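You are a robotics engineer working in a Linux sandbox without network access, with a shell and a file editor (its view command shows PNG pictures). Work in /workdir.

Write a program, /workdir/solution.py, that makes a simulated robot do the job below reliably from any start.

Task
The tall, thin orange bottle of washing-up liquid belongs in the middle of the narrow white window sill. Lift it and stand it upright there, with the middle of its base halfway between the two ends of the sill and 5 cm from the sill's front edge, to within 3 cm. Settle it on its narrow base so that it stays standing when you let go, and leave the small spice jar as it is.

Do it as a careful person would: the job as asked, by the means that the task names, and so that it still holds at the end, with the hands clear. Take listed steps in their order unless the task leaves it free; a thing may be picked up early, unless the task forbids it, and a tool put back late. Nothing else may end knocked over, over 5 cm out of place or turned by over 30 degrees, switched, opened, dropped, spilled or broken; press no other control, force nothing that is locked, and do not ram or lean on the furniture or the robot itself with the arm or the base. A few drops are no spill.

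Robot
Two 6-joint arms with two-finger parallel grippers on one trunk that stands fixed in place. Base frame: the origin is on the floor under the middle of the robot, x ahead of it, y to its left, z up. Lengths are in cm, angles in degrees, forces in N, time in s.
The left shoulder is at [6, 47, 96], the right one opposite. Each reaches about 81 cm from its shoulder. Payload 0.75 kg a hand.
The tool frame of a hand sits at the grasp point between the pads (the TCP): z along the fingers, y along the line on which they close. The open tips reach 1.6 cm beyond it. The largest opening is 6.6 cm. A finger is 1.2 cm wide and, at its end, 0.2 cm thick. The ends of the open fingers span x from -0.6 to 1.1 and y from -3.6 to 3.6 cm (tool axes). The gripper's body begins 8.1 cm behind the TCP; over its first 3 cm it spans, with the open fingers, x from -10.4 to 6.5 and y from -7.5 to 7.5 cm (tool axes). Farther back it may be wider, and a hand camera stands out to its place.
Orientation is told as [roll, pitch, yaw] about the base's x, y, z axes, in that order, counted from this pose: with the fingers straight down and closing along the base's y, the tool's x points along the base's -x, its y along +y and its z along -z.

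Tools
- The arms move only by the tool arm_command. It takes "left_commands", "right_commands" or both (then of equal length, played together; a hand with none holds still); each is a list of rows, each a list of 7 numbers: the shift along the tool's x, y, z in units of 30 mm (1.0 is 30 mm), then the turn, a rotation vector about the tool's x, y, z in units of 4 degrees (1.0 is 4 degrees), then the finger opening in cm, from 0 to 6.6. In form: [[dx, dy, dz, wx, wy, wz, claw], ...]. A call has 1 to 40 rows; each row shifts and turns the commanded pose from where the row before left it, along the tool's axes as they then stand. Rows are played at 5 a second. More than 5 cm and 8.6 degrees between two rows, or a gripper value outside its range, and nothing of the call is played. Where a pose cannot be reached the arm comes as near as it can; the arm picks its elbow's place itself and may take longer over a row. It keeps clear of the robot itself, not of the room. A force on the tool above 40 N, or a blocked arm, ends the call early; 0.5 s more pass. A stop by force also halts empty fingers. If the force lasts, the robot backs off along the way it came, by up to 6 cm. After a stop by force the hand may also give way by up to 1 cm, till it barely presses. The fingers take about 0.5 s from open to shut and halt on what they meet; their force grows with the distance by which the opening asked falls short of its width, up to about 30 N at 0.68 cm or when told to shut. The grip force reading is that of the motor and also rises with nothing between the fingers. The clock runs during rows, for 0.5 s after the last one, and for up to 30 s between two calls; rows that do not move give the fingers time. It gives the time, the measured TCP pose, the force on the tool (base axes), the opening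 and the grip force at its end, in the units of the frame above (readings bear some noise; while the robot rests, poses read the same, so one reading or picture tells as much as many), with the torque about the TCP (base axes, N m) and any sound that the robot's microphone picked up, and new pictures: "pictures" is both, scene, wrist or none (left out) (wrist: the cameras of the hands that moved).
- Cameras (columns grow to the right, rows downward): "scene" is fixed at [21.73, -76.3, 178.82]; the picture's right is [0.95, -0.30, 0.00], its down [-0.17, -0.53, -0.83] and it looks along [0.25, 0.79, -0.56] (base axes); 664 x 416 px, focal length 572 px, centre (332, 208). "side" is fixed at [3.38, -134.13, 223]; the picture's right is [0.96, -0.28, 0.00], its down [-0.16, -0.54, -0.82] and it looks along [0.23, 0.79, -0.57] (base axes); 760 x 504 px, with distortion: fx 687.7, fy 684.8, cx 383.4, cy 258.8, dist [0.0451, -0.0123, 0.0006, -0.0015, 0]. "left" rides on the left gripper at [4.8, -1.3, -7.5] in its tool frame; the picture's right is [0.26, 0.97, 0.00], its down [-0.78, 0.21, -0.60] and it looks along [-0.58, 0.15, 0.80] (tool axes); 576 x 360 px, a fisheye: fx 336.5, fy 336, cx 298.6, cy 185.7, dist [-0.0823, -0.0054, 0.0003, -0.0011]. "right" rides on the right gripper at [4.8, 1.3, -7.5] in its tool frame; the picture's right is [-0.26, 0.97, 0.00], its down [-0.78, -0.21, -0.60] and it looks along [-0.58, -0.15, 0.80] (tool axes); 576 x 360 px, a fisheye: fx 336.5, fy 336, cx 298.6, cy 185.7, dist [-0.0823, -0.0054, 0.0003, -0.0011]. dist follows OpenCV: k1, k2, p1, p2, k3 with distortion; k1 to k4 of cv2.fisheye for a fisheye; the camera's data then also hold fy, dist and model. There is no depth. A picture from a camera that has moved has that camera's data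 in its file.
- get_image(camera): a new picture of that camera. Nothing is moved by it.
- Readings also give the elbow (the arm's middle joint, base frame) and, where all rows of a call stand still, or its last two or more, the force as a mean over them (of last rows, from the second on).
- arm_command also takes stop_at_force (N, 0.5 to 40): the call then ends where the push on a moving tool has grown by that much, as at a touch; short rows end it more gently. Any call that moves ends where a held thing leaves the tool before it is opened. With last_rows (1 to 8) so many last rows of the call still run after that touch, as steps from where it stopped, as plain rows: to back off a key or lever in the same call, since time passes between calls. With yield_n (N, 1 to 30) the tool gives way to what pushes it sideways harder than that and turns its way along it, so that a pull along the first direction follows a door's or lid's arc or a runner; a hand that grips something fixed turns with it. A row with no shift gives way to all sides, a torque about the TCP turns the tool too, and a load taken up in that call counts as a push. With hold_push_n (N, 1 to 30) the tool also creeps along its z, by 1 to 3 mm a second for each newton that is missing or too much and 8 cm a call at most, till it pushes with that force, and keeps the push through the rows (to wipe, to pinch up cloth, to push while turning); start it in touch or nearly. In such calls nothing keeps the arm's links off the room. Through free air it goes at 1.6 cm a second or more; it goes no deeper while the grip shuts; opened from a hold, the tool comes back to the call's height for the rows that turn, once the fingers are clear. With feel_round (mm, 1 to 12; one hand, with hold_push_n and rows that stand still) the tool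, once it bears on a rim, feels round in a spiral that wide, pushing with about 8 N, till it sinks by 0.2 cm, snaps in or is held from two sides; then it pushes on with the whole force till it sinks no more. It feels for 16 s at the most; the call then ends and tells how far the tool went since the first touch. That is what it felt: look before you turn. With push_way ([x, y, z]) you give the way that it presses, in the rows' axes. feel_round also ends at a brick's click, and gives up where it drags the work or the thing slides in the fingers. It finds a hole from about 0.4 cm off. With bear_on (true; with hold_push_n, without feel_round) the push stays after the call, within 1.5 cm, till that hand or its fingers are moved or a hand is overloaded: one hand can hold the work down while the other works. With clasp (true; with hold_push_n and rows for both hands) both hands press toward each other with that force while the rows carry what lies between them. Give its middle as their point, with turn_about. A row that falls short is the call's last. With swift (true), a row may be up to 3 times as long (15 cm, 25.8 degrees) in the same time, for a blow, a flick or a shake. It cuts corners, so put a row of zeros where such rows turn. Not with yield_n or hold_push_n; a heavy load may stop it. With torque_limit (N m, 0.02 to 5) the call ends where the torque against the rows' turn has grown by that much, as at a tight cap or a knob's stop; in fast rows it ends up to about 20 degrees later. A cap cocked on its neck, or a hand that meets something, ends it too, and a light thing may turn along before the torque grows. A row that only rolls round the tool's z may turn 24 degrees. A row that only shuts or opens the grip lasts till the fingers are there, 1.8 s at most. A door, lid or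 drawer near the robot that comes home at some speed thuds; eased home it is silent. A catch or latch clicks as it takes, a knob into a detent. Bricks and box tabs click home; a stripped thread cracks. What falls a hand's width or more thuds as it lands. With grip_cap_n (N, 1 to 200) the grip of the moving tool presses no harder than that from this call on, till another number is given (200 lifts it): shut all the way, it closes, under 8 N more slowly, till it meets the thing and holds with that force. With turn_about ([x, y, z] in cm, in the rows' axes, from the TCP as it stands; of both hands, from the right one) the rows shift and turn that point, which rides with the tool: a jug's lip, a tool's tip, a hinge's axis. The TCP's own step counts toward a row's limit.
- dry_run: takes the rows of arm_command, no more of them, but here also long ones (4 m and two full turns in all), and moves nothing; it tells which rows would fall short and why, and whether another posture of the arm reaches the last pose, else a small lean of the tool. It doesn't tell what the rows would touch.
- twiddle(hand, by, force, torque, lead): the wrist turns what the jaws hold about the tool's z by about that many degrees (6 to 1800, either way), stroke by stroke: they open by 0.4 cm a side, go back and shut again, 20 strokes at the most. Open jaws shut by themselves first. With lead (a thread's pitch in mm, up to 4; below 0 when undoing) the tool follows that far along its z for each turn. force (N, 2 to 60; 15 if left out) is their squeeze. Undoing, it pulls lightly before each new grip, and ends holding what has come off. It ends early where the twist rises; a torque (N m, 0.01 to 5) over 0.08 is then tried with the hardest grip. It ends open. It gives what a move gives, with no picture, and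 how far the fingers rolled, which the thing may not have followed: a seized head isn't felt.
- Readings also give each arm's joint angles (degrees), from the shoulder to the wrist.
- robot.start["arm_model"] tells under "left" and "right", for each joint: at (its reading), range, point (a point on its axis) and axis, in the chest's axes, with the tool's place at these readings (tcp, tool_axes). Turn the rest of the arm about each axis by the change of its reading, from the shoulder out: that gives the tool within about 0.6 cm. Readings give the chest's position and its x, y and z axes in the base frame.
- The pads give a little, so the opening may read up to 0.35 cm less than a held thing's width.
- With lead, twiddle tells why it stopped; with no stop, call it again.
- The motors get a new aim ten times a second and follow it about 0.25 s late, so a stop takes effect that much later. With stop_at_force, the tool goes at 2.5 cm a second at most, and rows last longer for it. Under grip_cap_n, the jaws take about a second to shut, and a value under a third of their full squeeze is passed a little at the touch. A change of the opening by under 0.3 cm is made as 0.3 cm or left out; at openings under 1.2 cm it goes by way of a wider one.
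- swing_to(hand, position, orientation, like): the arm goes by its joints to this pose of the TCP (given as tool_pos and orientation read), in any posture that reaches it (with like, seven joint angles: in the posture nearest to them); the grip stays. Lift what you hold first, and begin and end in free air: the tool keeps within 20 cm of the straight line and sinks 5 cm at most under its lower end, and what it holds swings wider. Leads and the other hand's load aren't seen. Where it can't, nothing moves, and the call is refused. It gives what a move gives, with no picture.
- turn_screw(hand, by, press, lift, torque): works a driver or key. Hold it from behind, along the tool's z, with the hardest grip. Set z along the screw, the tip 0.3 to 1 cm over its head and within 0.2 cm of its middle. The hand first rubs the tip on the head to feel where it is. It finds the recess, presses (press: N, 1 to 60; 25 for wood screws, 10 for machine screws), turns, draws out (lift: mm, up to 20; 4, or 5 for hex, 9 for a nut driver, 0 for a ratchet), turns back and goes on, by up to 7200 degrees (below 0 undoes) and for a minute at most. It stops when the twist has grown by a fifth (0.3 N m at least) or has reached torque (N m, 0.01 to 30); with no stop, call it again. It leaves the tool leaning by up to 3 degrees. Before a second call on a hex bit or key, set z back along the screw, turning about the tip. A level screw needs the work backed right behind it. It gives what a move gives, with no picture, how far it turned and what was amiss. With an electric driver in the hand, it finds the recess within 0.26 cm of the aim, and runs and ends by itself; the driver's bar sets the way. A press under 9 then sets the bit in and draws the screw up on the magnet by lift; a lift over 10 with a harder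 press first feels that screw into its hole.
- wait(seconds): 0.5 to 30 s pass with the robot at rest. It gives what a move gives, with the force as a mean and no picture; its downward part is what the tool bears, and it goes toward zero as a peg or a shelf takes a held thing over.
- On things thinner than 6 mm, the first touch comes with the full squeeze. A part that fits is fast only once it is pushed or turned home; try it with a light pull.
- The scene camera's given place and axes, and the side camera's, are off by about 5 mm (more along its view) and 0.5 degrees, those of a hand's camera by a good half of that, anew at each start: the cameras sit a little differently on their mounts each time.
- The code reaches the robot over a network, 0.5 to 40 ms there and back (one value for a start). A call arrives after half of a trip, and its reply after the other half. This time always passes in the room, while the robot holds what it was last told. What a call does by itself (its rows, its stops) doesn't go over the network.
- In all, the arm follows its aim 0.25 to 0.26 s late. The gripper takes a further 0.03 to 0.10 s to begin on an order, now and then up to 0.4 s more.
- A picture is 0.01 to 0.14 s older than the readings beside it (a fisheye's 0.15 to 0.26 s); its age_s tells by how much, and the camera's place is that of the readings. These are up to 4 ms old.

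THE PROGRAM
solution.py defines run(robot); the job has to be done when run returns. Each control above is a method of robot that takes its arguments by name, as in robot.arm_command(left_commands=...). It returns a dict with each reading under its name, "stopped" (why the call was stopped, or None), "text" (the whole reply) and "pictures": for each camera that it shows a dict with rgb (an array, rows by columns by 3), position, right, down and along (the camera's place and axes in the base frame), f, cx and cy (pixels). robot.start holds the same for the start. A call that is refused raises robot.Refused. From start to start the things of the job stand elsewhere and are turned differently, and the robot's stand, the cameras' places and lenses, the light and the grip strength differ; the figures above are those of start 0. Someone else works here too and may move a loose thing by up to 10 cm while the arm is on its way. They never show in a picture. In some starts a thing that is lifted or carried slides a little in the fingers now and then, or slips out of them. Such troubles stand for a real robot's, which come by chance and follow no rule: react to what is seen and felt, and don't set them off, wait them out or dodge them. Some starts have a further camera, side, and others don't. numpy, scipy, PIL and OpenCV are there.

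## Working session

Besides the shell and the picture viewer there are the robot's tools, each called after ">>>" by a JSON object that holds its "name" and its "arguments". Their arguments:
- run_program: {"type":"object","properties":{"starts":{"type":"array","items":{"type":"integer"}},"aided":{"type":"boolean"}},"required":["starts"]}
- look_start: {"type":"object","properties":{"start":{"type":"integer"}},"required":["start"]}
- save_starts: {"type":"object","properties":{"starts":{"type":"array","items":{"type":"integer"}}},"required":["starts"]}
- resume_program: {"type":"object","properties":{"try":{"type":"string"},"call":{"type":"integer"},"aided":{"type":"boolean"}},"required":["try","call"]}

Start 0 reads:
clock: 0.0
left_tool_pos: [30.07, 47.03, 115.83]
left_orientation: [0.1, 0.3, 0.1]
left_force: [-0.7, 0.1, -0.1]
left_moment: [-0.02, 0.04, 0.03]
left_width: 6.6
left_gripper_force: 0.0
left_joint angles: [0.0, -19.2, 0.0, 90.7, -0.1, 108.8, 0.0]
left_elbow: [1.7, 47.0, 126.29]
right_tool_pos: [30.03, -46.99, 115.85]
right_orientation: [0.1, 0.3, -0.2]
right_force: [0.3, 0.2, 0.0]
right_moment: [0.02, 0.0, 0.02]
right_width: 6.6
right_gripper_force: 0.1
right_joint angles: [0.0, -19.3, 0.0, 90.8, 0.1, 108.9, 0.1]
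right_elbow: [1.7, -46.99, 126.3]
chest position: [0.01, -0.01, 96.02]
chest axes: [[1.0, 0.0, 0.0], [0.0, 1.0, 0.0], [0.0, 0.0, 1.0]]
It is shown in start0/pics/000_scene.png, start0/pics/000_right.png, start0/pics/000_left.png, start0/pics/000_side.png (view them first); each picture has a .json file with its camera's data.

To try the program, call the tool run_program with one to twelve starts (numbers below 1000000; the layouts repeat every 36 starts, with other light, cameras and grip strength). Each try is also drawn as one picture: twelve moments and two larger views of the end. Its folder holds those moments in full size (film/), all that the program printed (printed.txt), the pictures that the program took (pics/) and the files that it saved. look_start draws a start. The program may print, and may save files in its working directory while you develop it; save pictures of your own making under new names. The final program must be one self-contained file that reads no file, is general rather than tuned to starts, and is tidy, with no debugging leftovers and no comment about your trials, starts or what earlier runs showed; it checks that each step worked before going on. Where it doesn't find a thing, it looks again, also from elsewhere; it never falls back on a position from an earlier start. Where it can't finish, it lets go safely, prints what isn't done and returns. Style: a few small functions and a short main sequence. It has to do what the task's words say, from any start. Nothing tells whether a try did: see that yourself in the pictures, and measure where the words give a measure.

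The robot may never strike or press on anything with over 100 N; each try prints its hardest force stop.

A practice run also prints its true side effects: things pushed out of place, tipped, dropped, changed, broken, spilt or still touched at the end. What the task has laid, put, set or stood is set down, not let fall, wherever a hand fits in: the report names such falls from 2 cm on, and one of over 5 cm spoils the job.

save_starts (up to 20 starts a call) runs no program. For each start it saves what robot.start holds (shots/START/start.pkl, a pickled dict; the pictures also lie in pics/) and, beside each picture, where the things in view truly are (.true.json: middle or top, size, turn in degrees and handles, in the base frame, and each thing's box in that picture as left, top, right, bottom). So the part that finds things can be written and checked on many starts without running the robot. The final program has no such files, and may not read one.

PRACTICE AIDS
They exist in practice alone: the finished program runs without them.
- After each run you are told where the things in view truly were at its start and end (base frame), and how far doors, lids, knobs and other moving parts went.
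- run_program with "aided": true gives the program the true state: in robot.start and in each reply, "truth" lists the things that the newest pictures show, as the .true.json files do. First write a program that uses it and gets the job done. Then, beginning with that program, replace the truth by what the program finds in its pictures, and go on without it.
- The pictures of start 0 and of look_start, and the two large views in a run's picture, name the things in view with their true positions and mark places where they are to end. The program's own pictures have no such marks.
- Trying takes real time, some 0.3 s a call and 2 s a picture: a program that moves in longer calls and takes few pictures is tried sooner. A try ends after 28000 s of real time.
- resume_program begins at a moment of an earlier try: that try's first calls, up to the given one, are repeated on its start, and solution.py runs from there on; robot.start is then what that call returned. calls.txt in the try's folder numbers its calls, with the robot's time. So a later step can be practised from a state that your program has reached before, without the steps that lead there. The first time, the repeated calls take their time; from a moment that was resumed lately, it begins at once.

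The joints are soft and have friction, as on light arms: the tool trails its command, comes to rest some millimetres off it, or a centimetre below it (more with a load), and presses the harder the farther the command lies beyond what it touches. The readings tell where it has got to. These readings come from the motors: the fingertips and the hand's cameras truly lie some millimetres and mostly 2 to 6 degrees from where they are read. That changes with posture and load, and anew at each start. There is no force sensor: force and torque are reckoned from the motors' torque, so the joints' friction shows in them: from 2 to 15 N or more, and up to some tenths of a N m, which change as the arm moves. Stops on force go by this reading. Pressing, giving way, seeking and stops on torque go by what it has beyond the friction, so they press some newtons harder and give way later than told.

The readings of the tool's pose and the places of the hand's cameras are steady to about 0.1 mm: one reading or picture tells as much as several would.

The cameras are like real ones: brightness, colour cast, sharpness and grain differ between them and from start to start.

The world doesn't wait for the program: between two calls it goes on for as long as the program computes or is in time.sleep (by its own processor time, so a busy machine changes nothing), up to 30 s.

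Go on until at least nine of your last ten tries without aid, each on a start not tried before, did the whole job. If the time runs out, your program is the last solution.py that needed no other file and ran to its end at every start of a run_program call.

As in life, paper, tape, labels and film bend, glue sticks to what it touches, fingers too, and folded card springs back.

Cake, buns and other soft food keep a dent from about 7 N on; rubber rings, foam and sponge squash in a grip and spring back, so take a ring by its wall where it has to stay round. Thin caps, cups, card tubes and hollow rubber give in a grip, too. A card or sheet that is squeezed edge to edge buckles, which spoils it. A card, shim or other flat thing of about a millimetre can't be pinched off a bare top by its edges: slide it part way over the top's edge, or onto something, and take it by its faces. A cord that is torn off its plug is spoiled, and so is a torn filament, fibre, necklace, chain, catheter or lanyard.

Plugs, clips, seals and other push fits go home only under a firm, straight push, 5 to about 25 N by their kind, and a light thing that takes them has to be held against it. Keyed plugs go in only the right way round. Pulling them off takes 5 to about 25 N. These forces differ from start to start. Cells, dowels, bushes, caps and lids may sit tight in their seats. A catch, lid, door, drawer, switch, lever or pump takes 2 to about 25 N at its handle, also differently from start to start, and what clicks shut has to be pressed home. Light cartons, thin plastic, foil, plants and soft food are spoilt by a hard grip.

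```bash
cd /workdir; ls -laR . | head -50; for f in start0/pics/*.json; do echo $f; cat $f; echo; done; python3 -c "import cv2, scipy, numpy, PIL; print(cv2.__version__, scipy.__version__, numpy.__version__)"; nproc; free -g
```

```text
.:
total 16
drwxr-xr-x  4 agent agent 4096 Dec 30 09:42 .
drwxr-xr-x 22 root  root  4096 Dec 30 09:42 ..
drwxr-xr-x  2 agent agent 4096 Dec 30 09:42 pics
drwxr-xr-x  3 agent agent 4096 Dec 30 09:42 start0

./pics:
total 8
drwxr-xr-x 2 agent agent 4096 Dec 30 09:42 .
drwxr-xr-x 4 agent agent 4096 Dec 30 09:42 ..

./start0:
total 12
drwxr-xr-x 3 agent agent 4096 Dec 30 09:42 .
drwxr-xr-x 4 agent agent 4096 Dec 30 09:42 ..
drwxr-xr-x 2 agent agent 4096 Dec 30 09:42 pics

./start0/pics:
total 1400
drwxr-xr-x 2 agent agent   4096 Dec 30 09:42 .
drwxr-xr-x 3 agent agent   4096 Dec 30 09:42 ..
-rw-r--r-- 1 agent agent    273 Jan  1  1970 000_left.json
-rw-r--r-- 1 agent agent 260914 Jan  1  1970 000_left.png
-rw-r--r-- 1 agent agent    275 Jan  1  1970 000_right.json
-rw-r--r-- 1 agent agent 263713 Jan  1  1970 000_right.png
-rw-r--r-- 1 agent agent    194 Jan  1  1970 000_scene.json
-rw-r--r-- 1 agent agent 369256 Jan  1  1970 000_scene.png
-rw-r--r-- 1 agent agent    273 Jan  1  1970 000_side.json
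-rw-r--r-- 1 agent agent 505055 Jan  1  1970 000_side.png
start0/pics/000_left.json
{"position": [25.26, 45.77, 123.23], "right": [-0.2564, 0.9666, 0.0037], "down": [0.7784, 0.2042, 0.5936], "along": [0.573, 0.1551, -0.8048], "f": 336.5, "cx": 298.6, "cy": 185.7, "fy": 336.0, "dist": [-0.0823, -0.0054, 0.0003, -0.0011], "model": "fisheye", "age_s": 0.208}
start0/pics/000_right.json
{"position": [25.34, -45.79, 123.37], "right": [0.2608, 0.9654, 0.001], "down": [0.7775, -0.2107, 0.5925], "along": [0.5722, -0.1538, -0.8055], "f": 336.5, "cx": 298.6, "cy": 185.7, "fy": 336.0, "dist": [-0.0823, -0.0054, 0.0003, -0.0011], "model": "fisheye", "age_s": 0.205}
start0/pics/000_scene.json
{"position": [21.73, -76.3, 178.82], "right": [0.9537, -0.3008, 0.0], "down": [-0.1685, -0.5342, -0.8284], "along": [0.2492, 0.79, -0.5601], "f": 571.5, "cx": 332.0, "cy": 208.0, "age_s": 0.094}
start0/pics/000_side.json
{"position": [3.38, -134.13, 223.0], "right": [0.9593, -0.2825, 0.0], "down": [-0.1603, -0.5442, -0.8235], "along": [0.2326, 0.79, -0.5673], "f": 687.7, "cx": 383.4, "cy": 258.8, "fy": 684.8, "dist": [0.0451, -0.0123, 0.0006, -0.0015, 0], "model": "radial", "age_s": 0.058}
4.12.0 1.16.1 2.3.5
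2
               total        used        free      shared  buff/cache   available
Mem:               3           0           3           0           0           3
Swap:              0           0           0
```

View /workdir/start0/pics/000_scene.png

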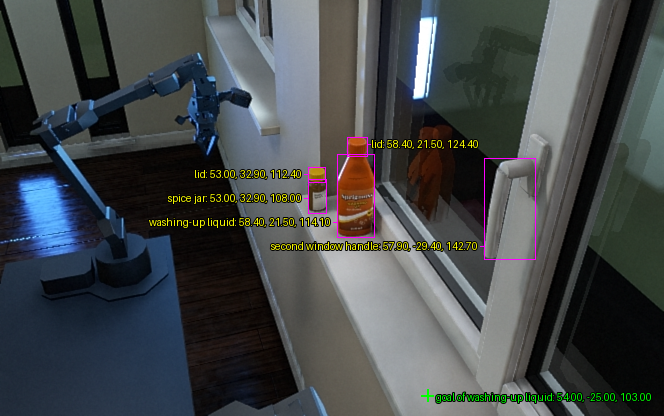

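View /workdir/start0/pics/000_side.png

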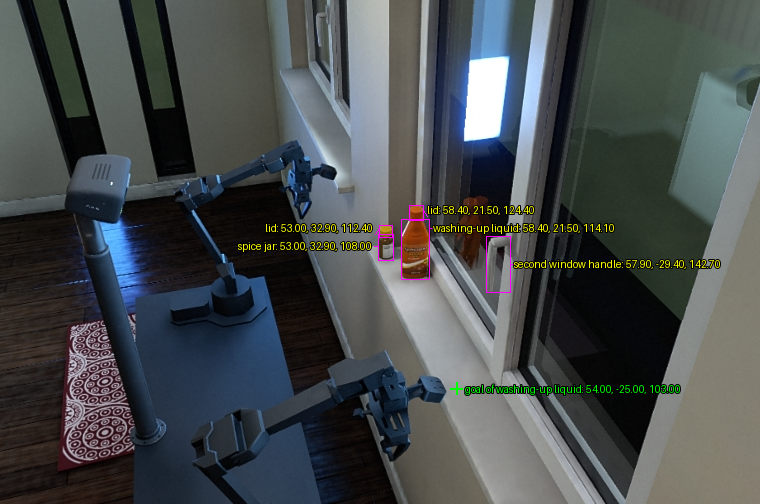

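View /workdir/start0/pics/000_left.png

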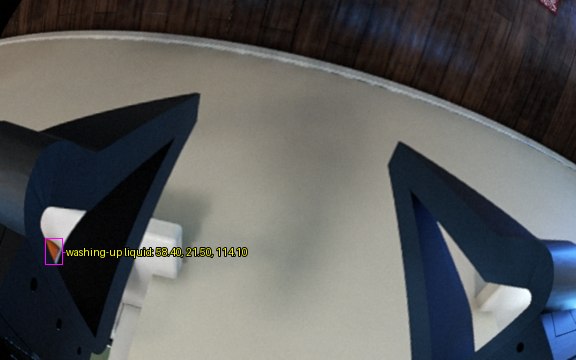

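View /workdir/start0/pics/000_right.png

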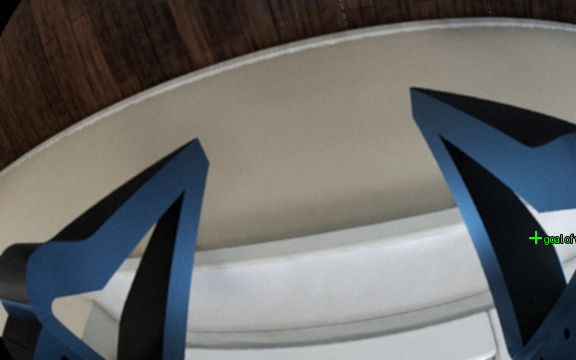

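>>> {"name": "save_starts", "arguments": {"starts": [0,1,2,3,4,5,6,7,8,9,10,11,12,13,14,15,16,17,18,19]}}

```text
shots/0: start.pkl, pics/000_scene.true.json, pics/000_right.true.json, pics/000_left.true.json, pics/000_side.true.json
shots/1: start.pkl, pics/000_scene.true.json, pics/000_right.true.json, pics/000_left.true.json
shots/2: start.pkl, pics/000_scene.true.json, pics/000_right.true.json, pics/000_left.true.json, pics/000_side.true.json
shots/3: start.pkl, pics/000_scene.true.json, pics/000_right.true.json, pics/000_left.true.json, pics/000_side.true.json
shots/4: start.pkl, pics/000_scene.true.json, pics/000_right.true.json, pics/000_left.true.json, pics/000_side.true.json
shots/5: start.pkl, pics/000_scene.true.json, pics/000_right.true.json, pics/000_left.true.json, pics/000_side.true.json
shots/6: start.pkl, pics/000_scene.true.json, pics/000_right.true.json, pics/000_left.true.json, pics/000_side.true.json
shots/7: start.pkl, pics/000_scene.true.json, pics/000_right.true.json, pics/000_left.true.json, pics/000_side.true.json
shots/8: start.pkl, pics/000_scene.true.json, pics/000_right.true.json, pics/000_left.true.json, pics/000_side.true.json
shots/9: start.pkl, pics/000_scene.true.json, pics/000_right.true.json, pics/000_left.true.json, pics/000_side.true.json
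shots/10: start.pkl, pics/000_scene.true.json, pics/000_right.true.json, pics/000_left.true.json
shots/11: start.pkl, pics/000_scene.true.json, pics/000_right.true.json, pics/000_left.true.json
shots/12: start.pkl, pics/000_scene.true.json, pics/000_right.true.json, pics/000_left.true.json, pics/000_side.true.json
shots/13: start.pkl, pics/000_scene.true.json, pics/000_right.true.json, pics/000_left.true.json, pics/000_side.true.json
shots/14: start.pkl, pics/000_scene.true.json, pics/000_right.true.json, pics/000_left.true.json, pics/000_side.true.json
shots/15: start.pkl, pics/000_scene.true.json, pics/000_right.true.json, pics/000_left.true.json
shots/16: start.pkl, pics/000_scene.true.json, pics/000_right.true.json, pics/000_left.true.json
shots/17: start.pkl, pics/000_scene.true.json, pics/000_right.true.json, pics/000_left.true.json, pics/000_side.true.json
shots/18: start.pkl, pics/000_scene.true.json, pics/000_right.true.json, pics/000_left.true.json, pics/000_side.true.json
shots/19: start.pkl, pics/000_scene.true.json, pics/000_right.true.json, pics/000_left.true.json, pics/000_side.true.json
```

>>> {"name": "look_start", "arguments": {"start": 1}}

```text
clock: 0.0
left_tool_pos: [29.3, 41.09, 115.81]
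left_orientation: [0.1, 0.4, 0.0]
left_force: [0.1, 0.4, 0.2]
left_moment: [-0.04, -0.05, 0.03]
left_width: 6.6
left_gripper_force: 0.1
left_joint angles: [14.3, -19.2, 0.0, 90.8, 0.0, 108.9, 14.2]
left_elbow: [1.91, 48.11, 126.29]
right_tool_pos: [30.04, -46.95, 115.86]
right_orientation: [0.1, 0.3, -0.1]
right_force: [-0.2, -1.0, -0.2]
right_moment: [-0.02, -0.05, -0.03]
right_width: 6.6
right_gripper_force: 0.0
right_joint angles: [0.0, -19.3, 0.0, 90.7, 0.1, 108.9, 0.1]
right_elbow: [1.7, -47.01, 126.3]
chest position: [0.0, -0.01, 96.01]
chest axes: [[1.0, 0.0, 0.0], [0.0, 1.0, 0.0], [0.0, 0.0, 1.0]]
pictures: runs/002_start1/pics/000_scene.png, runs/002_start1/pics/000_right.png, runs/002_start1/pics/000_left.png
```

>>> {"name": "save_starts", "arguments": {"starts": [20,21,22,23,24,25,26,27,28,29,30,31,32,33,34,35]}}

```text
shots/20: start.pkl, pics/000_scene.true.json, pics/000_right.true.json, pics/000_left.true.json, pics/000_side.true.json
shots/21: start.pkl, pics/000_scene.true.json, pics/000_right.true.json, pics/000_left.true.json, pics/000_side.true.json
shots/22: start.pkl, pics/000_scene.true.json, pics/000_right.true.json, pics/000_left.true.json, pics/000_side.true.json
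shots/23: start.pkl, pics/000_scene.true.json, pics/000_right.true.json, pics/000_left.true.json, pics/000_side.true.json
shots/24: start.pkl, pics/000_scene.true.json, pics/000_right.true.json, pics/000_left.true.json, pics/000_side.true.json
shots/25: start.pkl, pics/000_scene.true.json, pics/000_right.true.json, pics/000_left.true.json, pics/000_side.true.json
shots/26: start.pkl, pics/000_scene.true.json, pics/000_right.true.json, pics/000_left.true.json, pics/000_side.true.json
shots/27: start.pkl, pics/000_scene.true.json, pics/000_right.true.json, pics/000_left.true.json, pics/000_side.true.json
shots/28: start.pkl, pics/000_scene.true.json, pics/000_right.true.json, pics/000_left.true.json, pics/000_side.true.json
shots/29: start.pkl, pics/000_scene.true.json, pics/000_right.true.json, pics/000_left.true.json, pics/000_side.true.json
shots/30: start.pkl, pics/000_scene.true.json, pics/000_right.true.json, pics/000_left.true.json, pics/000_side.true.json
shots/31: start.pkl, pics/000_scene.true.json, pics/000_right.true.json, pics/000_left.true.json, pics/000_side.true.json
shots/32: start.pkl, pics/000_scene.true.json, pics/000_right.true.json, pics/000_left.true.json, pics/000_side.true.json
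shots/33: start.pkl, pics/000_scene.true.json, pics/000_right.true.json, pics/000_left.true.json, pics/000_side.true.json
shots/34: start.pkl, pics/000_scene.true.json, pics/000_right.true.json, pics/000_left.true.json, pics/000_side.true.json
shots/35: start.pkl, pics/000_scene.true.json, pics/000_right.true.json, pics/000_left.true.json
```

```bash
cd /workdir; ls shots/0 shots/0/pics; cat shots/0/pics/000_scene.true.json; echo; python3 -c "
import pickle
d=pickle.load(open('shots/0/start.pkl','rb'))
for k,v in d.items():
    if k=='pictures':
        for c,p in v.items():
            print(c,{a:(b if a!='rgb' else b.shape) for a,b in p.items()})
    else: print(k,repr(v))
"
```

```text
shots/0:
pics
start.pkl

shots/0/pics:
000_left.json
000_left.png
000_left.true.json
000_right.json
000_right.png
000_right.true.json
000_scene.json
000_scene.png
000_scene.true.json
000_side.json
000_side.png
000_side.true.json
{"time_s": 0.0, "things": [{"name": "washing-up liquid", "centre": [58.4, 21.5, 114.1], "size": [7.8, 5.0, 22.3], "yaw": -11.0, "tilt": 0, "foot_top_z": [103.0, 125.3], "box": [337, 154, 374, 237]}, {"name": "fourth window sill", "top": [55.0, -25.0, 103.0], "size": [128.8, 11.5], "yaw": -90.0}, {"name": "lid", "centre": [53.0, 32.9, 112.4], "size": [3.9, 3.9, 1.8], "yaw": 90.0, "tilt": 0, "foot_top_z": [111.5, 113.3], "box": [308, 167, 325, 182]}, {"name": "spice jar", "centre": [53.0, 32.9, 108.0], "size": [4.3, 4.3, 10.0], "yaw": 90.0, "tilt": 0, "foot_top_z": [103.0, 113.0], "box": [308, 179, 326, 213]}, {"name": "lid", "centre": [58.4, 21.5, 124.4], "size": [4.0, 4.0, 2.4], "yaw": -11.0, "tilt": 0, "foot_top_z": [123.2, 125.6], "box": [347, 137, 367, 156]}, {"name": "second window handle", "centre": [57.9, -29.4, 142.7], "handles": [[57.1, -29.4, 138.8]],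 "moves": "turns", "axis": [-1.0, 0.0, 0.0], "pivot": [61.3, -29.4, 146.8], "now": 0.0, "shut_open": [0.0, 90.0], "box": [484, 158, 535, 259]}]}
stopped None
text 'clock: 0.0\nleft_tool_pos: [30.07, 47.03, 115.83]\nleft_orientation: [0.1, 0.3, 0.1]\nleft_force: [-0.7, 0.1, -0.1]\nleft_moment: [-0.02, 0.04, 0.03]\nleft_width: 6.6\nleft_gripper_force: 0.0\nleft_joint angles: [0.0, -19.2, 0.0, 90.7, -0.1, 108.8, 0.0]\nleft_elbow: [1.7, 47.0, 126.29]\nright_tool_pos: [30.03, -46.99, 115.85]\nright_orientation: [0.1, 0.3, -0.2]\nright_force: [0.3, 0.2, 0.0]\nright_moment: [0.02, 0.0, 0.02]\nright_width: 6.6\nright_gripper_force: 0.1\nright_joint angles: [0.0, -19.3, 0.0, 90.8, 0.1, 108.9, 0.1]\nright_elbow: [1.7, -46.99, 126.3]\nchest position: [0.01, -0.01, 96.02]\nchest axes: [[1.0, 0.0, 0.0], [0.0, 1.0, 0.0], [0.0, 0.0, 1.0]]'
clock 0.0
left_tool_pos [30.07, 47.03, 115.83]
left_orientation [0.1, 0.3, 0.1]
left_force [-0.7, 0.1, -0.1]
left_moment [-0.02, 0.04, 0.03]
left_width 6.6
left_gripper_force 0.0
left_joint angles [0.0, -19.2, 0.0, 90.7, -0.1, 108.8, 0.0]
left_elbow [1.7, 47.0, 126.29]
right_tool_pos [30.03, -46.99, 115.85]
right_orientation [0.1, 0.3, -0.2]
right_force [0.3, 0.2, 0.0]
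right_moment [0.02, 0.0, 0.02]
right_width 6.6
right_gripper_force 0.1
right_joint angles [0.0, -19.3, 0.0, 90.8, 0.1, 108.9, 0.1]
right_elbow [1.7, -46.99, 126.3]
chest position [0.01, -0.01, 96.02]
chest axes [[1.0, 0.0, 0.0], [0.0, 1.0, 0.0], [0.0, 0.0, 1.0]]
scene {'position': array([ 21.73, -76.3 , 178.82]), 'right': array([ 0.9537, -0.3008,  0.    ]), 'down': array([-0.1685, -0.5342, -0.8284]), 'along': array([ 0.2492,  0.79  , -0.5601]), 'f': 571.5, 'cx': 332.0, 'cy': 208.0, 'age_s': 0.094, 'rgb': (416, 664, 3)}
right {'position': array([ 25.34, -45.79, 123.37]), 'right': array([0.2608, 0.9654, 0.001 ]), 'down': array([ 0.7775, -0.2107,  0.5925]), 'along': array([ 0.5722, -0.1538, -0.8055]), 'f': 336.5, 'cx': 298.6, 'cy': 185.7, 'fy': 336.0, 'dist': array([-0.0823, -0.0054,  0.0003, -0.0011]), 'model': 'fisheye', 'age_s': 0.205, 'rgb': (360, 576, 3)}
left {'position': array([ 25.26,  45.77, 123.23]), 'right': array([-0.2564,  0.9666,  0.0037]), 'down': array([0.7784, 0.2042, 0.5936]), 'along': array([ 0.573 ,  0.1551, -0.8048]), 'f': 336.5, 'cx': 298.6, 'cy': 185.7, 'fy': 336.0, 'dist': array([-0.0823, -0.0054,  0.0003, -0.0011]), 'model': 'fisheye', 'age_s': 0.208, 'rgb': (360, 576, 3)}
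side {'position': array([   3.38, -134.13,  223.  ]), 'right': array([ 0.9593, -0.2825,  0.    ]), 'down': array([-0.1603, -0.5442, -0.8235]), 'along': array([ 0.2326,  0.79  , -0.5673]), 'f': 687.7, 'cx': 383.4, 'cy': 258.8, 'fy': 684.8, 'dist': array([ 0.0451, -0.0123,  0.0006, -0.0015,  0.    ]), 'model': 'radial', 'age_s': 0.058, 'rgb': (504, 760, 3)}
arm_model {'left': {'at': [0.01, -19.22, 0.0, 90.73, -0.1, 108.85, 0.05], 'range': [[-175.0, 175.0], [-104.0, 70.0], [0.0, 0.0], [2.0, 178.0], [-175.0, 175.0], [-105.0, 126.0], [-175.0, 175.0]], 'point': [[6.0, 47.0, -4.8], [6.0, 47.0, 0.0], [6.0, 47.0, 0.0], [1.75, 47.0, 30.29], [20.72, 47.0, 36.63], [30.2, 46.99, 39.8], [30.13, 47.01, 29.33]], 'axis': [[0.0, 0.0, -1.0], [0.0002, 1.0, 0.0], [0.0, 0.0, 0.0], [0.0002, 1.0, 0.0], [-0.9484, 0.0002, -0.3171], [-0.0003, 1.0, 0.0017], [0.0063, -0.0017, 1.0]], 'slides': [False, False, False, False, False, False, False], 'tcp': [30.08, 47.03, 19.83], 'tool_axes': [[-1.0, -0.002, 0.0055], [-0.002, 1.0, 0.0017], [-0.0055, 0.0017, -1.0]]}, 'right': {'at': [-0.03, -19.31, 0.0, 90.76, 0.08, 108.92, 0.14], 'range': [[-175.0, 175.0], [-104.0, 70.0], [0.0, 0.0], [2.0, 178.0], [-175.0, 175.0], [-105.0, 126.0], [-175.0, 175.0]], 'point': [[6.0, -47.0, -4.81], [6.0, -47.0, 0.0], [6.0, -47.0, 0.0], [1.7, -47.0, 30.28], [20.66, -47.01, 36.64], [30.14, -47.01, 39.82], [30.07, -47.0, 29.35]], 'axis': [[0.0, 0.0, 1.0], [0.0006, 1.0, 0.0], [0.0, 0.0, 0.0], [0.0006, 1.0, 0.0], [0.9481, -0.0005, 0.3181], [0.0001, 1.0, 0.0013], [-0.0065, 0.0013, -1.0]], 'slides': [False, False, False, False, False, False, False], 'tcp': [30.02, -46.99, 19.85], 'tool_axes': [[-1.0, 0.0034, 0.0057], [0.0034, 1.0, 0.0013], [-0.0057, 0.0013, -1.0]]}}
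```

```bash
cd /workdir; cat > summ.py <<'E'
import pickle, json, numpy as np
for s in range(36):
    d=pickle.load(open(f'shots/{s}/start.pkl','rb'))
    th={}
    for c in d['pictures']:
        for t in json.load(open(f'shots/{s}/pics/000_{c}.true.json'))['things']:
            th.setdefault(t['name']+str(t.get('centre',t.get('top'))),t)
    print('---',s,list(d['pictures']),'L',d['left_tool_pos'],'R',d['right_tool_pos'],'chest',d['chest position'], 'scene',d['pictures']['scene']['position'],d['pictures']['scene']['along'],d['pictures']['scene']['f'],d['pictures']['scene']['rgb'].shape)
    for t in th.values():
        if t['name']=='lid': continue
        print('    ',t['name'],t.get('centre',t.get('top')),t.get('size'),t.get('yaw'),t.get('tilt',''),t.get('foot_top_z',''))
E
python3 summ.py
```

```text
--- 0 ['scene', 'right', 'left', 'side'] L [30.07, 47.03, 115.83] R [30.03, -46.99, 115.85] chest [0.01, -0.01, 96.02] scene [ 21.73 -76.3  178.82] [ 0.2492  0.79   -0.5601] 571.5 (416, 664, 3)
     washing-up liquid [58.4, 21.5, 114.1] [7.8, 5.0, 22.3] -11.0 0 [103.0, 125.3]
     fourth window sill [55.0, -25.0, 103.0] [128.8, 11.5] -90.0  
     spice jar [53.0, 32.9, 108.0] [4.3, 4.3, 10.0] 90.0 0 [103.0, 113.0]
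     second window handle [57.9, -29.4, 142.7] None None  
--- 1 ['scene', 'right', 'left'] L [29.3, 41.09, 115.81] R [30.04, -46.95, 115.86] chest [0.0, -0.01, 96.01] scene [ -3.53 -78.62 161.83] [ 0.4026  0.7709 -0.4936] 548.6 (416, 664, 3)
     washing-up liquid [42.2, 11.0, 114.1] [7.8, 5.0, 22.3] 135.0 0 [103.0, 125.3]
     spice jar [43.8, 30.0, 108.0] [4.3, 4.3, 10.0] 90.0 0 [103.0, 113.0]
     second window handle [42.9, -19.4, 142.7] None None  
--- 2 ['scene', 'right', 'left', 'side'] L [29.34, 41.15, 115.84] R [30.03, -46.99, 115.86] chest [0.01, 0.0, 96.0] scene [-31.12 -95.7  187.55] [ 0.4961  0.6738 -0.5476] 571.5 (416, 664, 3)
     washing-up liquid [37.5, -3.4, 114.1] [7.8, 5.0, 22.3] 164.0 0 [103.0, 125.3]
     fourth window sill [40.0, -15.0, 103.0] [128.8, 11.5] -90.0  
     spice jar [38.0, 22.4, 108.0] [4.3, 4.3, 10.0] 90.0 0 [103.0, 113.0]
     second window handle [42.9, -19.4, 142.7] None None  
--- 3 ['scene', 'right', 'left', 'side'] L [30.03, 47.01, 115.86] R [30.03, -47.05, 115.79] chest [0.0, -0.02, 96.0] scene [  5.92  81.5  164.08] [ 0.2638 -0.8074 -0.5277] 510.5 (416, 664, 3)
     washing-up liquid [39.3, -14.4, 114.1] [7.8, 5.0, 22.3] 6.0 0 [103.0, 125.3]
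     fourth window sill [40.0, -10.0, 103.0] [128.8, 11.5] -90.0  
     spice jar [38.0, 20.0, 108.0] [4.3, 4.3, 10.0] 90.0 0 [103.0, 113.0]
     second window handle [42.9, -14.4, 142.7] None None  
--- 4 ['scene', 'right', 'left', 'side'] L [30.01, 47.03, 115.78] R [30.06, -46.95, 115.83] chest [0.01, 0.01, 96.0] scene [ 26.68 121.83 163.81] [ 0.042  -0.9297 -0.366 ] 571.5 (416, 664, 3)
     washing-up liquid [41.7, 32.7, 114.1] [7.8, 5.0, 22.3] -149.0 0 [103.0, 125.3]
     fourth window sill [40.0, -10.0, 103.0] [128.8, 11.5] -90.0  
     spice jar [38.0, 42.5, 108.0] [4.3, 4.3, 10.0] 90.0 0 [103.0, 113.0]
     second window handle [42.9, -14.4, 142.7] None None  
--- 5 ['scene', 'right', 'left', 'side'] L [30.05, 47.01, 115.82] R [30.08, -47.02, 115.82] chest [-0.0, 0.01, 96.0] scene [-17.43 110.   169.28] [ 0.4468 -0.8008 -0.3989] 571.5 (416, 664, 3)
     washing-up liquid [42.3, 43.6, 114.1] [7.8, 5.0, 22.3] -150.0 0 [103.0, 125.3]
     fourth window sill [45.0, -10.0, 103.0] [128.8, 11.5] -90.0  
     spice jar [42.7, 52.9, 108.0] [4.3, 4.3, 10.0] 90.0 0 [103.0, 113.0]
--- 6 ['scene', 'right', 'left', 'side'] L [30.07, 46.98, 115.76] R [30.07, -47.0, 115.82] chest [-0.0, -0.01, 96.01] scene [-42.8   52.86 144.2 ] [ 0.7811 -0.5961 -0.1859] 571.5 (416, 664, 3)
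     washing-up liquid [45.5, 16.1, 114.1] [7.8, 5.0, 22.3] -112.0 0 [103.0, 125.3]
     fourth window sill [40.0, -10.0, 103.0] [128.8, 11.5] -90.0  
     spice jar [43.2, 35.0, 108.0] [4.3, 4.3, 10.0] 90.0 0 [103.0, 113.0]
     second window handle [42.9, -14.4, 142.7] None None  
--- 7 ['scene', 'right', 'left', 'side'] L [30.02, 47.02, 115.79] R [30.06, -46.98, 115.83] chest [-0.0, -0.02, 96.01] scene [-66.92  59.33 177.1 ] [ 0.798  -0.4289 -0.4233] 571.5 (416, 664, 3)
     washing-up liquid [47.1, 23.4, 114.1] [7.8, 5.0, 22.3] -93.0 0 [103.0, 125.3]
     fourth window sill [45.0, -10.0, 103.0] [128.8, 11.5] -90.0  
     spice jar [43.0, 46.4, 108.0] [4.3, 4.3, 10.0] 90.0 0 [103.0, 113.0]
--- 8 ['scene', 'right', 'left', 'side'] L [30.02, 47.01, 115.83] R [30.05, -46.98, 115.82] chest [0.0, -0.02, 96.0] scene [ 24.22  61.26 196.21] [ 0.2166 -0.6364 -0.7403] 571.5 (416, 664, 3)
     washing-up liquid [57.5, 17.8, 114.1] [7.8, 5.0, 22.3] 81.0 0 [103.0, 125.3]
     fourth window sill [55.0, -5.0, 103.0] [128.8, 11.5] -90.0  
     spice jar [53.0, 48.0, 108.0] [4.3, 4.3, 10.0] 90.0 0 [103.0, 113.0]
--- 9 ['scene', 'right', 'left', 'side'] L [30.03, 47.0, 115.76] R [30.06, -47.0, 115.84] chest [-0.01, 0.02, 95.99] scene [ 29.32 107.83 195.6 ] [ 0.0146 -0.8528 -0.522 ] 571.5 (416, 664, 3)
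     washing-up liquid [44.3, 1.0, 114.1] [7.8, 5.0, 22.3] -175.0 0 [103.0, 125.3]
     fourth window sill [40.0, -10.0, 103.0] [128.8, 11.5] -90.0  
     spice jar [38.0, 20.0, 108.0] [4.3, 4.3, 10.0] 90.0 0 [103.0, 113.0]
     second window handle [42.9, -14.4, 142.7] None None  
--- 10 ['scene', 'right', 'left'] L [30.05, 46.98, 115.81] R [30.07, -47.02, 115.88] chest [-0.01, 0.01, 96.02] scene [-30.61  64.81 146.85] [ 0.7393 -0.6125 -0.2798] 571.5 (416, 664, 3)
     washing-up liquid [44.2, 11.2, 114.1] [7.8, 5.0, 22.3] -93.0 0 [103.0, 125.3]
     fourth window sill [45.0, -5.0, 103.0] [128.8, 11.5] -90.0  
     spice jar [43.0, 33.7, 108.0] [4.3, 4.3, 10.0] 90.0 0 [103.0, 113.0]
--- 11 ['scene', 'right', 'left'] L [30.02, 47.03, 115.78] R [30.04, -47.04, 115.84] chest [-0.01, 0.01, 96.0] scene [-38.01  83.63 194.97] [ 0.5485 -0.5941 -0.5883] 571.5 (416, 664, 3)
     washing-up liquid [42.8, 10.1, 114.1] [7.8, 5.0, 22.3] 60.0 0 [103.0, 125.3]
     fourth window sill [40.0, -10.0, 103.0] [128.8, 11.5] -90.0  
     spice jar [38.0, 23.1, 108.0] [4.3, 4.3, 10.0] 90.0 0 [103.0, 113.0]
     second window handle [42.9, -14.4, 142.7] None None  
--- 12 ['scene', 'right', 'left', 'side'] L [22.83, 64.23, 115.8] R [30.04, -47.02, 115.87] chest [0.0, -0.0, 95.98] scene [-14.02 -74.18 166.49] [ 0.5004  0.698  -0.5123] 571.5 (416, 664, 3)
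     washing-up liquid [39.2, 11.7, 114.1] [7.8, 5.0, 22.3] -8.0 0 [103.0, 125.3]
     fourth window sill [40.0, -20.0, 103.0] [128.8, 11.5] -90.0  
     second window handle [42.9, -24.4, 142.7] None None  
--- 13 ['scene', 'right', 'left', 'side'] L [30.04, 47.05, 115.8] R [30.05, -47.0, 115.78] chest [0.01, -0.01, 96.01] scene [ 25.53 118.   175.78] [ 0.0394 -0.8819 -0.4698] 571.5 (416, 664, 3)
     washing-up liquid [42.1, 10.0, 114.1] [7.8, 5.0, 22.3] -173.0 0 [103.0, 125.3]
     fourth window sill [40.0, -10.0, 103.0] [128.8, 11.5] -90.0  
     spice jar [38.0, 28.1, 108.0] [4.3, 4.3, 10.0] 90.0 0 [103.0, 113.0]
     second window handle [42.9, -14.4, 142.7] None None  
--- 14 ['scene', 'right', 'left', 'side'] L [30.06, 47.02, 115.83] R [30.09, -47.06, 115.77] chest [-0.0, -0.0, 95.99] scene [ -42.47 -124.61  210.87] [ 0.4519  0.7057 -0.5457] 571.5 (416, 664, 3)
     washing-up liquid [42.4, 13.4, 114.1] [7.8, 5.0, 22.3] 137.0 0 [103.0, 125.3]
     fourth window sill [45.0, -15.0, 103.0] [128.8, 11.5] -90.0  
     spice jar [43.0, 26.9, 108.0] [4.3, 4.3, 10.0] 90.0 0 [103.0, 113.0]
     second window handle [47.9, -19.4, 142.7] None None  
--- 15 ['scene', 'right', 'left'] L [30.01, 47.03, 115.78] R [30.05, -47.05, 115.86] chest [0.01, -0.01, 96.0] scene [-11.44  78.1  147.3 ] [ 0.5403 -0.7784 -0.3197] 571.5 (416, 664, 3)
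     washing-up liquid [46.3, 6.2, 114.1] [7.8, 5.0, 22.3] -131.0 0 [103.0, 125.3]
     spice jar [43.0, 29.4, 108.0] [4.3, 4.3, 10.0] 90.0 0 [103.0, 113.0]
--- 16 ['scene', 'right', 'left'] L [30.04, 46.99, 115.78] R [30.09, -46.97, 115.84] chest [-0.01, 0.01, 96.02] scene [ 29.6   91.09 146.13] [ 0.1257 -0.9352 -0.331 ] 571.5 (416, 664, 3)
     washing-up liquid [49.3, 31.3, 114.1] [7.8, 5.0, 22.3] 23.0 0 [103.0, 125.3]
     spice jar [43.0, 44.6, 108.0] [4.3, 4.3, 10.0] 90.0 0 [103.0, 113.0]
--- 17 ['scene', 'right', 'left', 'side'] L [29.28, 41.08, 115.85] R [30.05, -47.01, 115.88] chest [0.02, -0.01, 96.01] scene [ -5.35 154.37 161.91] [ 0.2283 -0.9464 -0.2286] 571.5 (416, 664, 3)
     washing-up liquid [40.0, 26.1, 114.1] [7.8, 5.0, 22.3] 31.0 0 [103.0, 125.3]
     fourth window sill [40.0, -15.0, 103.0] [128.8, 11.5] -90.0  
     spice jar [38.0, 34.9, 108.0] [4.3, 4.3, 10.0] 90.0 0 [103.0, 113.0]
     second window handle [42.9, -19.4, 142.7] None None  
--- 18 ['scene', 'right', 'left', 'side'] L [30.01, 47.02, 115.83] R [30.03, -47.04, 115.84] chest [-0.01, 0.01, 95.98] scene [-24.82 106.95 167.13] [ 0.4682 -0.7984 -0.3786] 571.5 (416, 664, 3)
     washing-up liquid [42.8, -0.7, 114.1] [7.8, 5.0, 22.3] 58.0 0 [103.0, 125.3]
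     spice jar [43.0, 26.1, 108.0] [4.3, 4.3, 10.0] 90.0 0 [103.0, 113.0]
--- 19 ['scene', 'right', 'left', 'side'] L [29.28, 41.07, 115.83] R [30.04, -47.03, 115.8] chest [-0.0, -0.0, 96.02] scene [-64.9   99.84 215.03] [ 0.5784 -0.5893 -0.5641] 571.5 (416, 664, 3)
     washing-up liquid [39.7, 13.8, 114.1] [7.8, 5.0, 22.3] 58.0 0 [103.0, 125.3]
     fourth window sill [40.0, -15.0, 103.0] [128.8, 11.5] -90.0  
     spice jar [38.0, 39.5, 108.0] [4.3, 4.3, 10.0] 90.0 0 [103.0, 113.0]
     second window handle [42.9, -19.4, 142.7] None None  
--- 20 ['scene', 'right', 'left', 'side'] L [30.04, 47.03, 115.8] R [30.02, -47.02, 115.84] chest [0.01, 0.02, 95.99] scene [ 26.8   52.71 202.63] [ 0.0904 -0.6194 -0.7799] 571.5 (416, 664, 3)
     washing-up liquid [48.2, 6.6, 114.1] [7.8, 5.0, 22.3] -86.0 0 [103.0, 125.3]
     fourth window sill [45.0, -5.0, 103.0] [128.8, 11.5] -90.0  
     spice jar [43.0, 36.2, 108.0] [4.3, 4.3, 10.0] 90.0 0 [103.0, 113.0]
--- 21 ['scene', 'right', 'left', 'side'] L [30.04, 47.06, 115.77] R [30.05, -46.98, 115.9] chest [0.0, 0.01, 96.0] scene [-39.98 -63.79 211.77] [ 0.5478  0.439  -0.7121] 571.5 (416, 664, 3)
     washing-up liquid [45.7, -4.4, 114.1] [7.8, 5.0, 22.3] 74.0 0 [103.0, 125.3]
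     fourth window sill [40.0, -10.0, 103.0] [128.8, 11.5] -90.0  
     spice jar [38.0, 27.6, 108.0] [4.3, 4.3, 10.0] 90.0 0 [103.0, 113.0]
     second window handle [42.9, -14.4, 142.7] None None  
--- 22 ['scene', 'right', 'left', 'side'] L [30.06, 46.98, 115.78] R [30.03, -47.04, 115.82] chest [0.0, -0.0, 95.99] scene [-71.43 -73.16 162.87] [ 0.8024  0.5128 -0.3052] 571.5 (416, 664, 3)
     washing-up liquid [37.8, -1.5, 114.1] [7.8, 5.0, 22.3] 98.0 0 [103.0, 125.3]
     fourth window sill [40.0, -10.0, 103.0] [128.8, 11.5] -90.0  
     spice jar [38.0, 20.3, 108.0] [4.3, 4.3, 10.0] 90.0 0 [103.0, 113.0]
     second window handle [42.9, -14.4, 142.7] None None  
--- 23 ['scene', 'right', 'left', 'side'] L [30.06, 47.02, 115.79] R [30.04, -47.0, 115.84] chest [-0.0, 0.0, 96.0] scene [-17.79 -93.46 196.2 ] [ 0.3949  0.6777 -0.6203] 571.5 (416, 664, 3)
     washing-up liquid [48.2, 7.4, 114.1] [7.8, 5.0, 22.3] 163.0 0 [103.0, 125.3]
     fourth window sill [45.0, -5.0, 103.0] [128.8, 11.5] -90.0  
     spice jar [43.0, 27.0, 108.0] [4.3, 4.3, 10.0] 90.0 0 [103.0, 113.0]
--- 24 ['scene', 'right', 'left', 'side'] L [30.04, 47.06, 115.8] R [30.08, -46.98, 115.79] chest [0.0, 0.01, 96.01] scene [  3.52 -63.31 186.6 ] [ 0.3346  0.5639 -0.755 ] 462.1 (416, 664, 3)
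     washing-up liquid [48.5, 8.7, 114.1] [7.8, 5.0, 22.3] 103.0 0 [103.0, 125.3]
     fourth window sill [50.0, -20.0, 103.0] [128.8, 11.5] -90.0  
     spice jar [48.0, 39.1, 108.0] [4.3, 4.3, 10.0] 90.0 0 [103.0, 113.0]
     second window handle [52.9, -24.4, 142.7] None None  
--- 25 ['scene', 'right', 'left', 'side'] L [30.05, 47.02, 115.76] R [30.05, -47.03, 115.81] chest [-0.01, 0.01, 96.01] scene [-25.17 -66.75 152.89] [ 0.6803  0.6389 -0.3592] 571.5 (416, 664, 3)
     washing-up liquid [43.9, 7.3, 114.1] [7.8, 5.0, 22.3] 127.0 0 [103.0, 125.3]
     fourth window sill [45.0, -5.0, 103.0] [128.8, 11.5] -90.0  
     spice jar [43.0, 22.0, 108.0] [4.3, 4.3, 10.0] 90.0 0 [103.0, 113.0]
--- 26 ['scene', 'right', 'left', 'side'] L [29.31, 41.12, 115.85] R [30.05, -47.04, 115.84] chest [0.01, -0.01, 96.0] scene [-14.63  68.72 159.23] [ 0.5364 -0.7146 -0.4491] 571.5 (416, 664, 3)
     washing-up liquid [40.5, -0.9, 114.1] [7.8, 5.0, 22.3] 61.0 0 [103.0, 125.3]
     fourth window sill [40.0, -15.0, 103.0] [128.8, 11.5] -90.0  
     spice jar [38.0, 20.4, 108.0] [4.3, 4.3, 10.0] 90.0 0 [103.0, 113.0]
     second window handle [42.9, -19.4, 142.7] None None  
--- 27 ['scene', 'right', 'left', 'side'] L [30.04, 47.05, 115.8] R [30.05, -47.05, 115.83] chest [0.0, -0.01, 95.99] scene [ 29.41  55.63 201.15] [ 0.0726 -0.6033 -0.7942] 571.5 (416, 664, 3)
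     washing-up liquid [48.3, 17.6, 114.1] [7.8, 5.0, 22.3] 104.0 0 [103.0, 125.3]
     fourth window sill [45.0, -15.0, 103.0] [128.8, 11.5] -90.0  
     spice jar [42.7, 47.1, 108.0] [4.3, 4.3, 10.0] 89.0 0 [103.0, 113.0]
     second window handle [47.9, -19.4, 142.7] None None  
--- 28 ['scene', 'right', 'left', 'side'] L [30.03, 46.99, 115.77] R [30.08, -47.03, 115.79] chest [-0.01, -0.01, 95.99] scene [-13.55  64.5  171.74] [ 0.5508 -0.5925 -0.5879] 551.8 (416, 664, 3)
     washing-up liquid [49.7, -4.1, 114.1] [7.8, 5.0, 22.3] 36.0 0 [103.0, 125.3]
     fourth window sill [45.0, -10.0, 103.0] [128.8, 11.5] -90.0  
     spice jar [43.0, 27.7, 108.0] [4.3, 4.3, 10.0] 90.0 0 [103.0, 113.0]
--- 29 ['scene', 'right', 'left', 'side'] L [30.0, 46.99, 115.86] R [30.04, -47.0, 115.86] chest [-0.0, -0.01, 95.99] scene [ 33.93 -58.35 198.65] [-0.0299  0.6537 -0.7562] 571.5 (416, 664, 3)
     washing-up liquid [42.7, 14.5, 114.1] [7.8, 5.0, 22.3] 104.0 0 [103.0, 125.3]
     fourth window sill [45.0, -10.0, 103.0] [128.8, 11.5] -90.0  
     spice jar [43.0, 45.8, 108.0] [4.3, 4.3, 10.0] 90.0 0 [103.0, 113.0]
--- 30 ['scene', 'right', 'left', 'side'] L [30.01, 46.98, 115.8] R [30.03, -47.01, 115.8] chest [0.0, -0.01, 96.02] scene [-52.45 120.05 206.89] [ 0.5096 -0.6868 -0.5182] 571.5 (416, 664, 3)
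     washing-up liquid [44.0, 5.8, 114.1] [7.8, 5.0, 22.3] -160.0 0 [103.0, 125.3]
     fourth window sill [45.0, -15.0, 103.0] [128.8, 11.5] -90.0  
     spice jar [43.0, 35.3, 108.0] [4.3, 4.3, 10.0] 90.0 0 [103.0, 113.0]
     second window handle [47.9, -19.4, 142.7] None None  
--- 31 ['scene', 'right', 'left', 'side'] L [30.08, 46.97, 115.74] R [30.06, -46.98, 115.82] chest [0.02, -0.02, 96.0] scene [  0.22 -80.5  161.53] [ 0.3553  0.7971 -0.4883] 524.2 (416, 664, 3)
     washing-up liquid [42.5, 19.9, 114.1] [7.8, 5.0, 22.3] 8.0 0 [103.0, 125.3]
     fourth window sill [40.0, -5.0, 103.0] [128.8, 11.5] -90.0  
     spice jar [38.0, 33.4, 108.0] [4.3, 4.3, 10.0] 90.0 0 [103.0, 113.0]
--- 32 ['scene', 'right', 'left', 'side'] L [30.0, 47.05, 115.79] R [30.03, -47.05, 115.8] chest [-0.0, 0.01, 96.0] scene [-55.04 -82.82 170.79] [ 0.6994  0.598  -0.3915] 571.5 (416, 664, 3)
     washing-up liquid [42.4, -4.0, 114.1] [7.8, 5.0, 22.3] -74.0 0 [103.0, 125.3]
     fourth window sill [45.0, -10.0, 103.0] [128.8, 11.5] -90.0  
     spice jar [43.0, 26.1, 108.0] [4.3, 4.3, 10.0] 90.0 0 [103.0, 113.0]
--- 33 ['scene', 'right', 'left', 'side'] L [30.03, 46.98, 115.88] R [30.09, -47.0, 115.8] chest [0.01, 0.01, 96.01] scene [  0.35  66.54 182.55] [ 0.3274 -0.6379 -0.6971] 434.6 (416, 664, 3)
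     washing-up liquid [45.4, 11.3, 114.1] [7.8, 5.0, 22.3] 97.0 0 [103.0, 125.3]
     fourth window sill [45.0, -25.0, 103.0] [128.8, 11.5] -90.0  
     spice jar [43.0, 25.5, 108.0] [4.3, 4.3, 10.0] 90.0 0 [103.0, 113.0]
     second window handle [47.9, -29.4, 142.7] None None  
--- 34 ['scene', 'right', 'left', 'side'] L [30.02, 47.02, 115.81] R [30.03, -47.01, 115.84] chest [0.0, 0.01, 96.0] scene [-38.13 100.68 167.11] [ 0.5658 -0.7382 -0.3672] 571.5 (416, 664, 3)
     washing-up liquid [40.2, 12.2, 114.1] [7.8, 5.0, 22.3] -133.0 0 [103.0, 125.3]
     fourth window sill [40.0, -10.0, 103.0] [128.8, 11.5] -90.0  
     spice jar [38.0, 26.9, 108.0] [4.3, 4.3, 10.0] 90.0 0 [103.0, 113.0]
     second window handle [42.9, -14.4, 142.7] None None  
--- 35 ['scene', 'right', 'left'] L [30.04, 46.97, 115.84] R [30.03, -46.96, 115.8] chest [0.0, 0.02, 96.0] scene [-51.87  93.95 159.24] [ 0.6745 -0.6786 -0.2908] 571.5 (416, 664, 3)
     washing-up liquid [40.0, 13.7, 114.1] [7.8, 5.0, 22.3] -108.0 0 [103.0, 125.3]
     fourth window sill [40.0, -10.0, 103.0] [128.8, 11.5] -90.0  
     spice jar [38.0, 42.8, 108.0] [4.3, 4.3, 10.0] 90.0 0 [103.0, 113.0]
     second window handle [42.9, -14.4, 142.7] None None  
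```

```bash
cd /workdir; mkdir -p view; cat > mont.py <<'E'
import sys, cv2, numpy as np, os
def mont(files, out, cols=3, w=640, labels=None):
    ims=[]
    for i,f in enumerate(files):
        im=cv2.imread(f) if isinstance(f,str) else f
        if im is None: continue
        h=int(im.shape[0]*w/im.shape[1])
        im=cv2.resize(im,(w,h),interpolation=cv2.INTER_AREA if w<im.shape[1] else cv2.INTER_CUBIC)
        cv2.putText(im,str(labels[i]) if labels else (f[-40:] if isinstance(f,str) else str(i)),(4,16),0,0.5,(0,255,255),1)
        ims.append(im)
    H=max(i.shape[0] for i in ims)
    ims=[np.pad(i,((0,H-i.shape[0]),(0,0),(0,0))) for i in ims]
    while len(ims)%cols: ims.append(np.zeros_like(ims[0]))
    cv2.imwrite(out,np.vstack([np.hstack(ims[i:i+cols]) for i in range(0,len(ims),cols)]))
if __name__=='__main__':
    mont(sys.argv[4:],sys.argv[1],int(sys.argv[2]),int(sys.argv[3]))
E
python3 mont.py view/sceneA.png 3 600 $(for i in $(seq 0 11); do echo shots/$i/pics/000_scene.png; done)
python3 mont.py view/sceneB.png 3 600 $(for i in $(seq 12 23); do echo shots/$i/pics/000_scene.png; done)
python3 mont.py view/sceneC.png 3 600 $(for i in $(seq 24 35); do echo shots/$i/pics/000_scene.png; done)
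```

```text
(no output)
```

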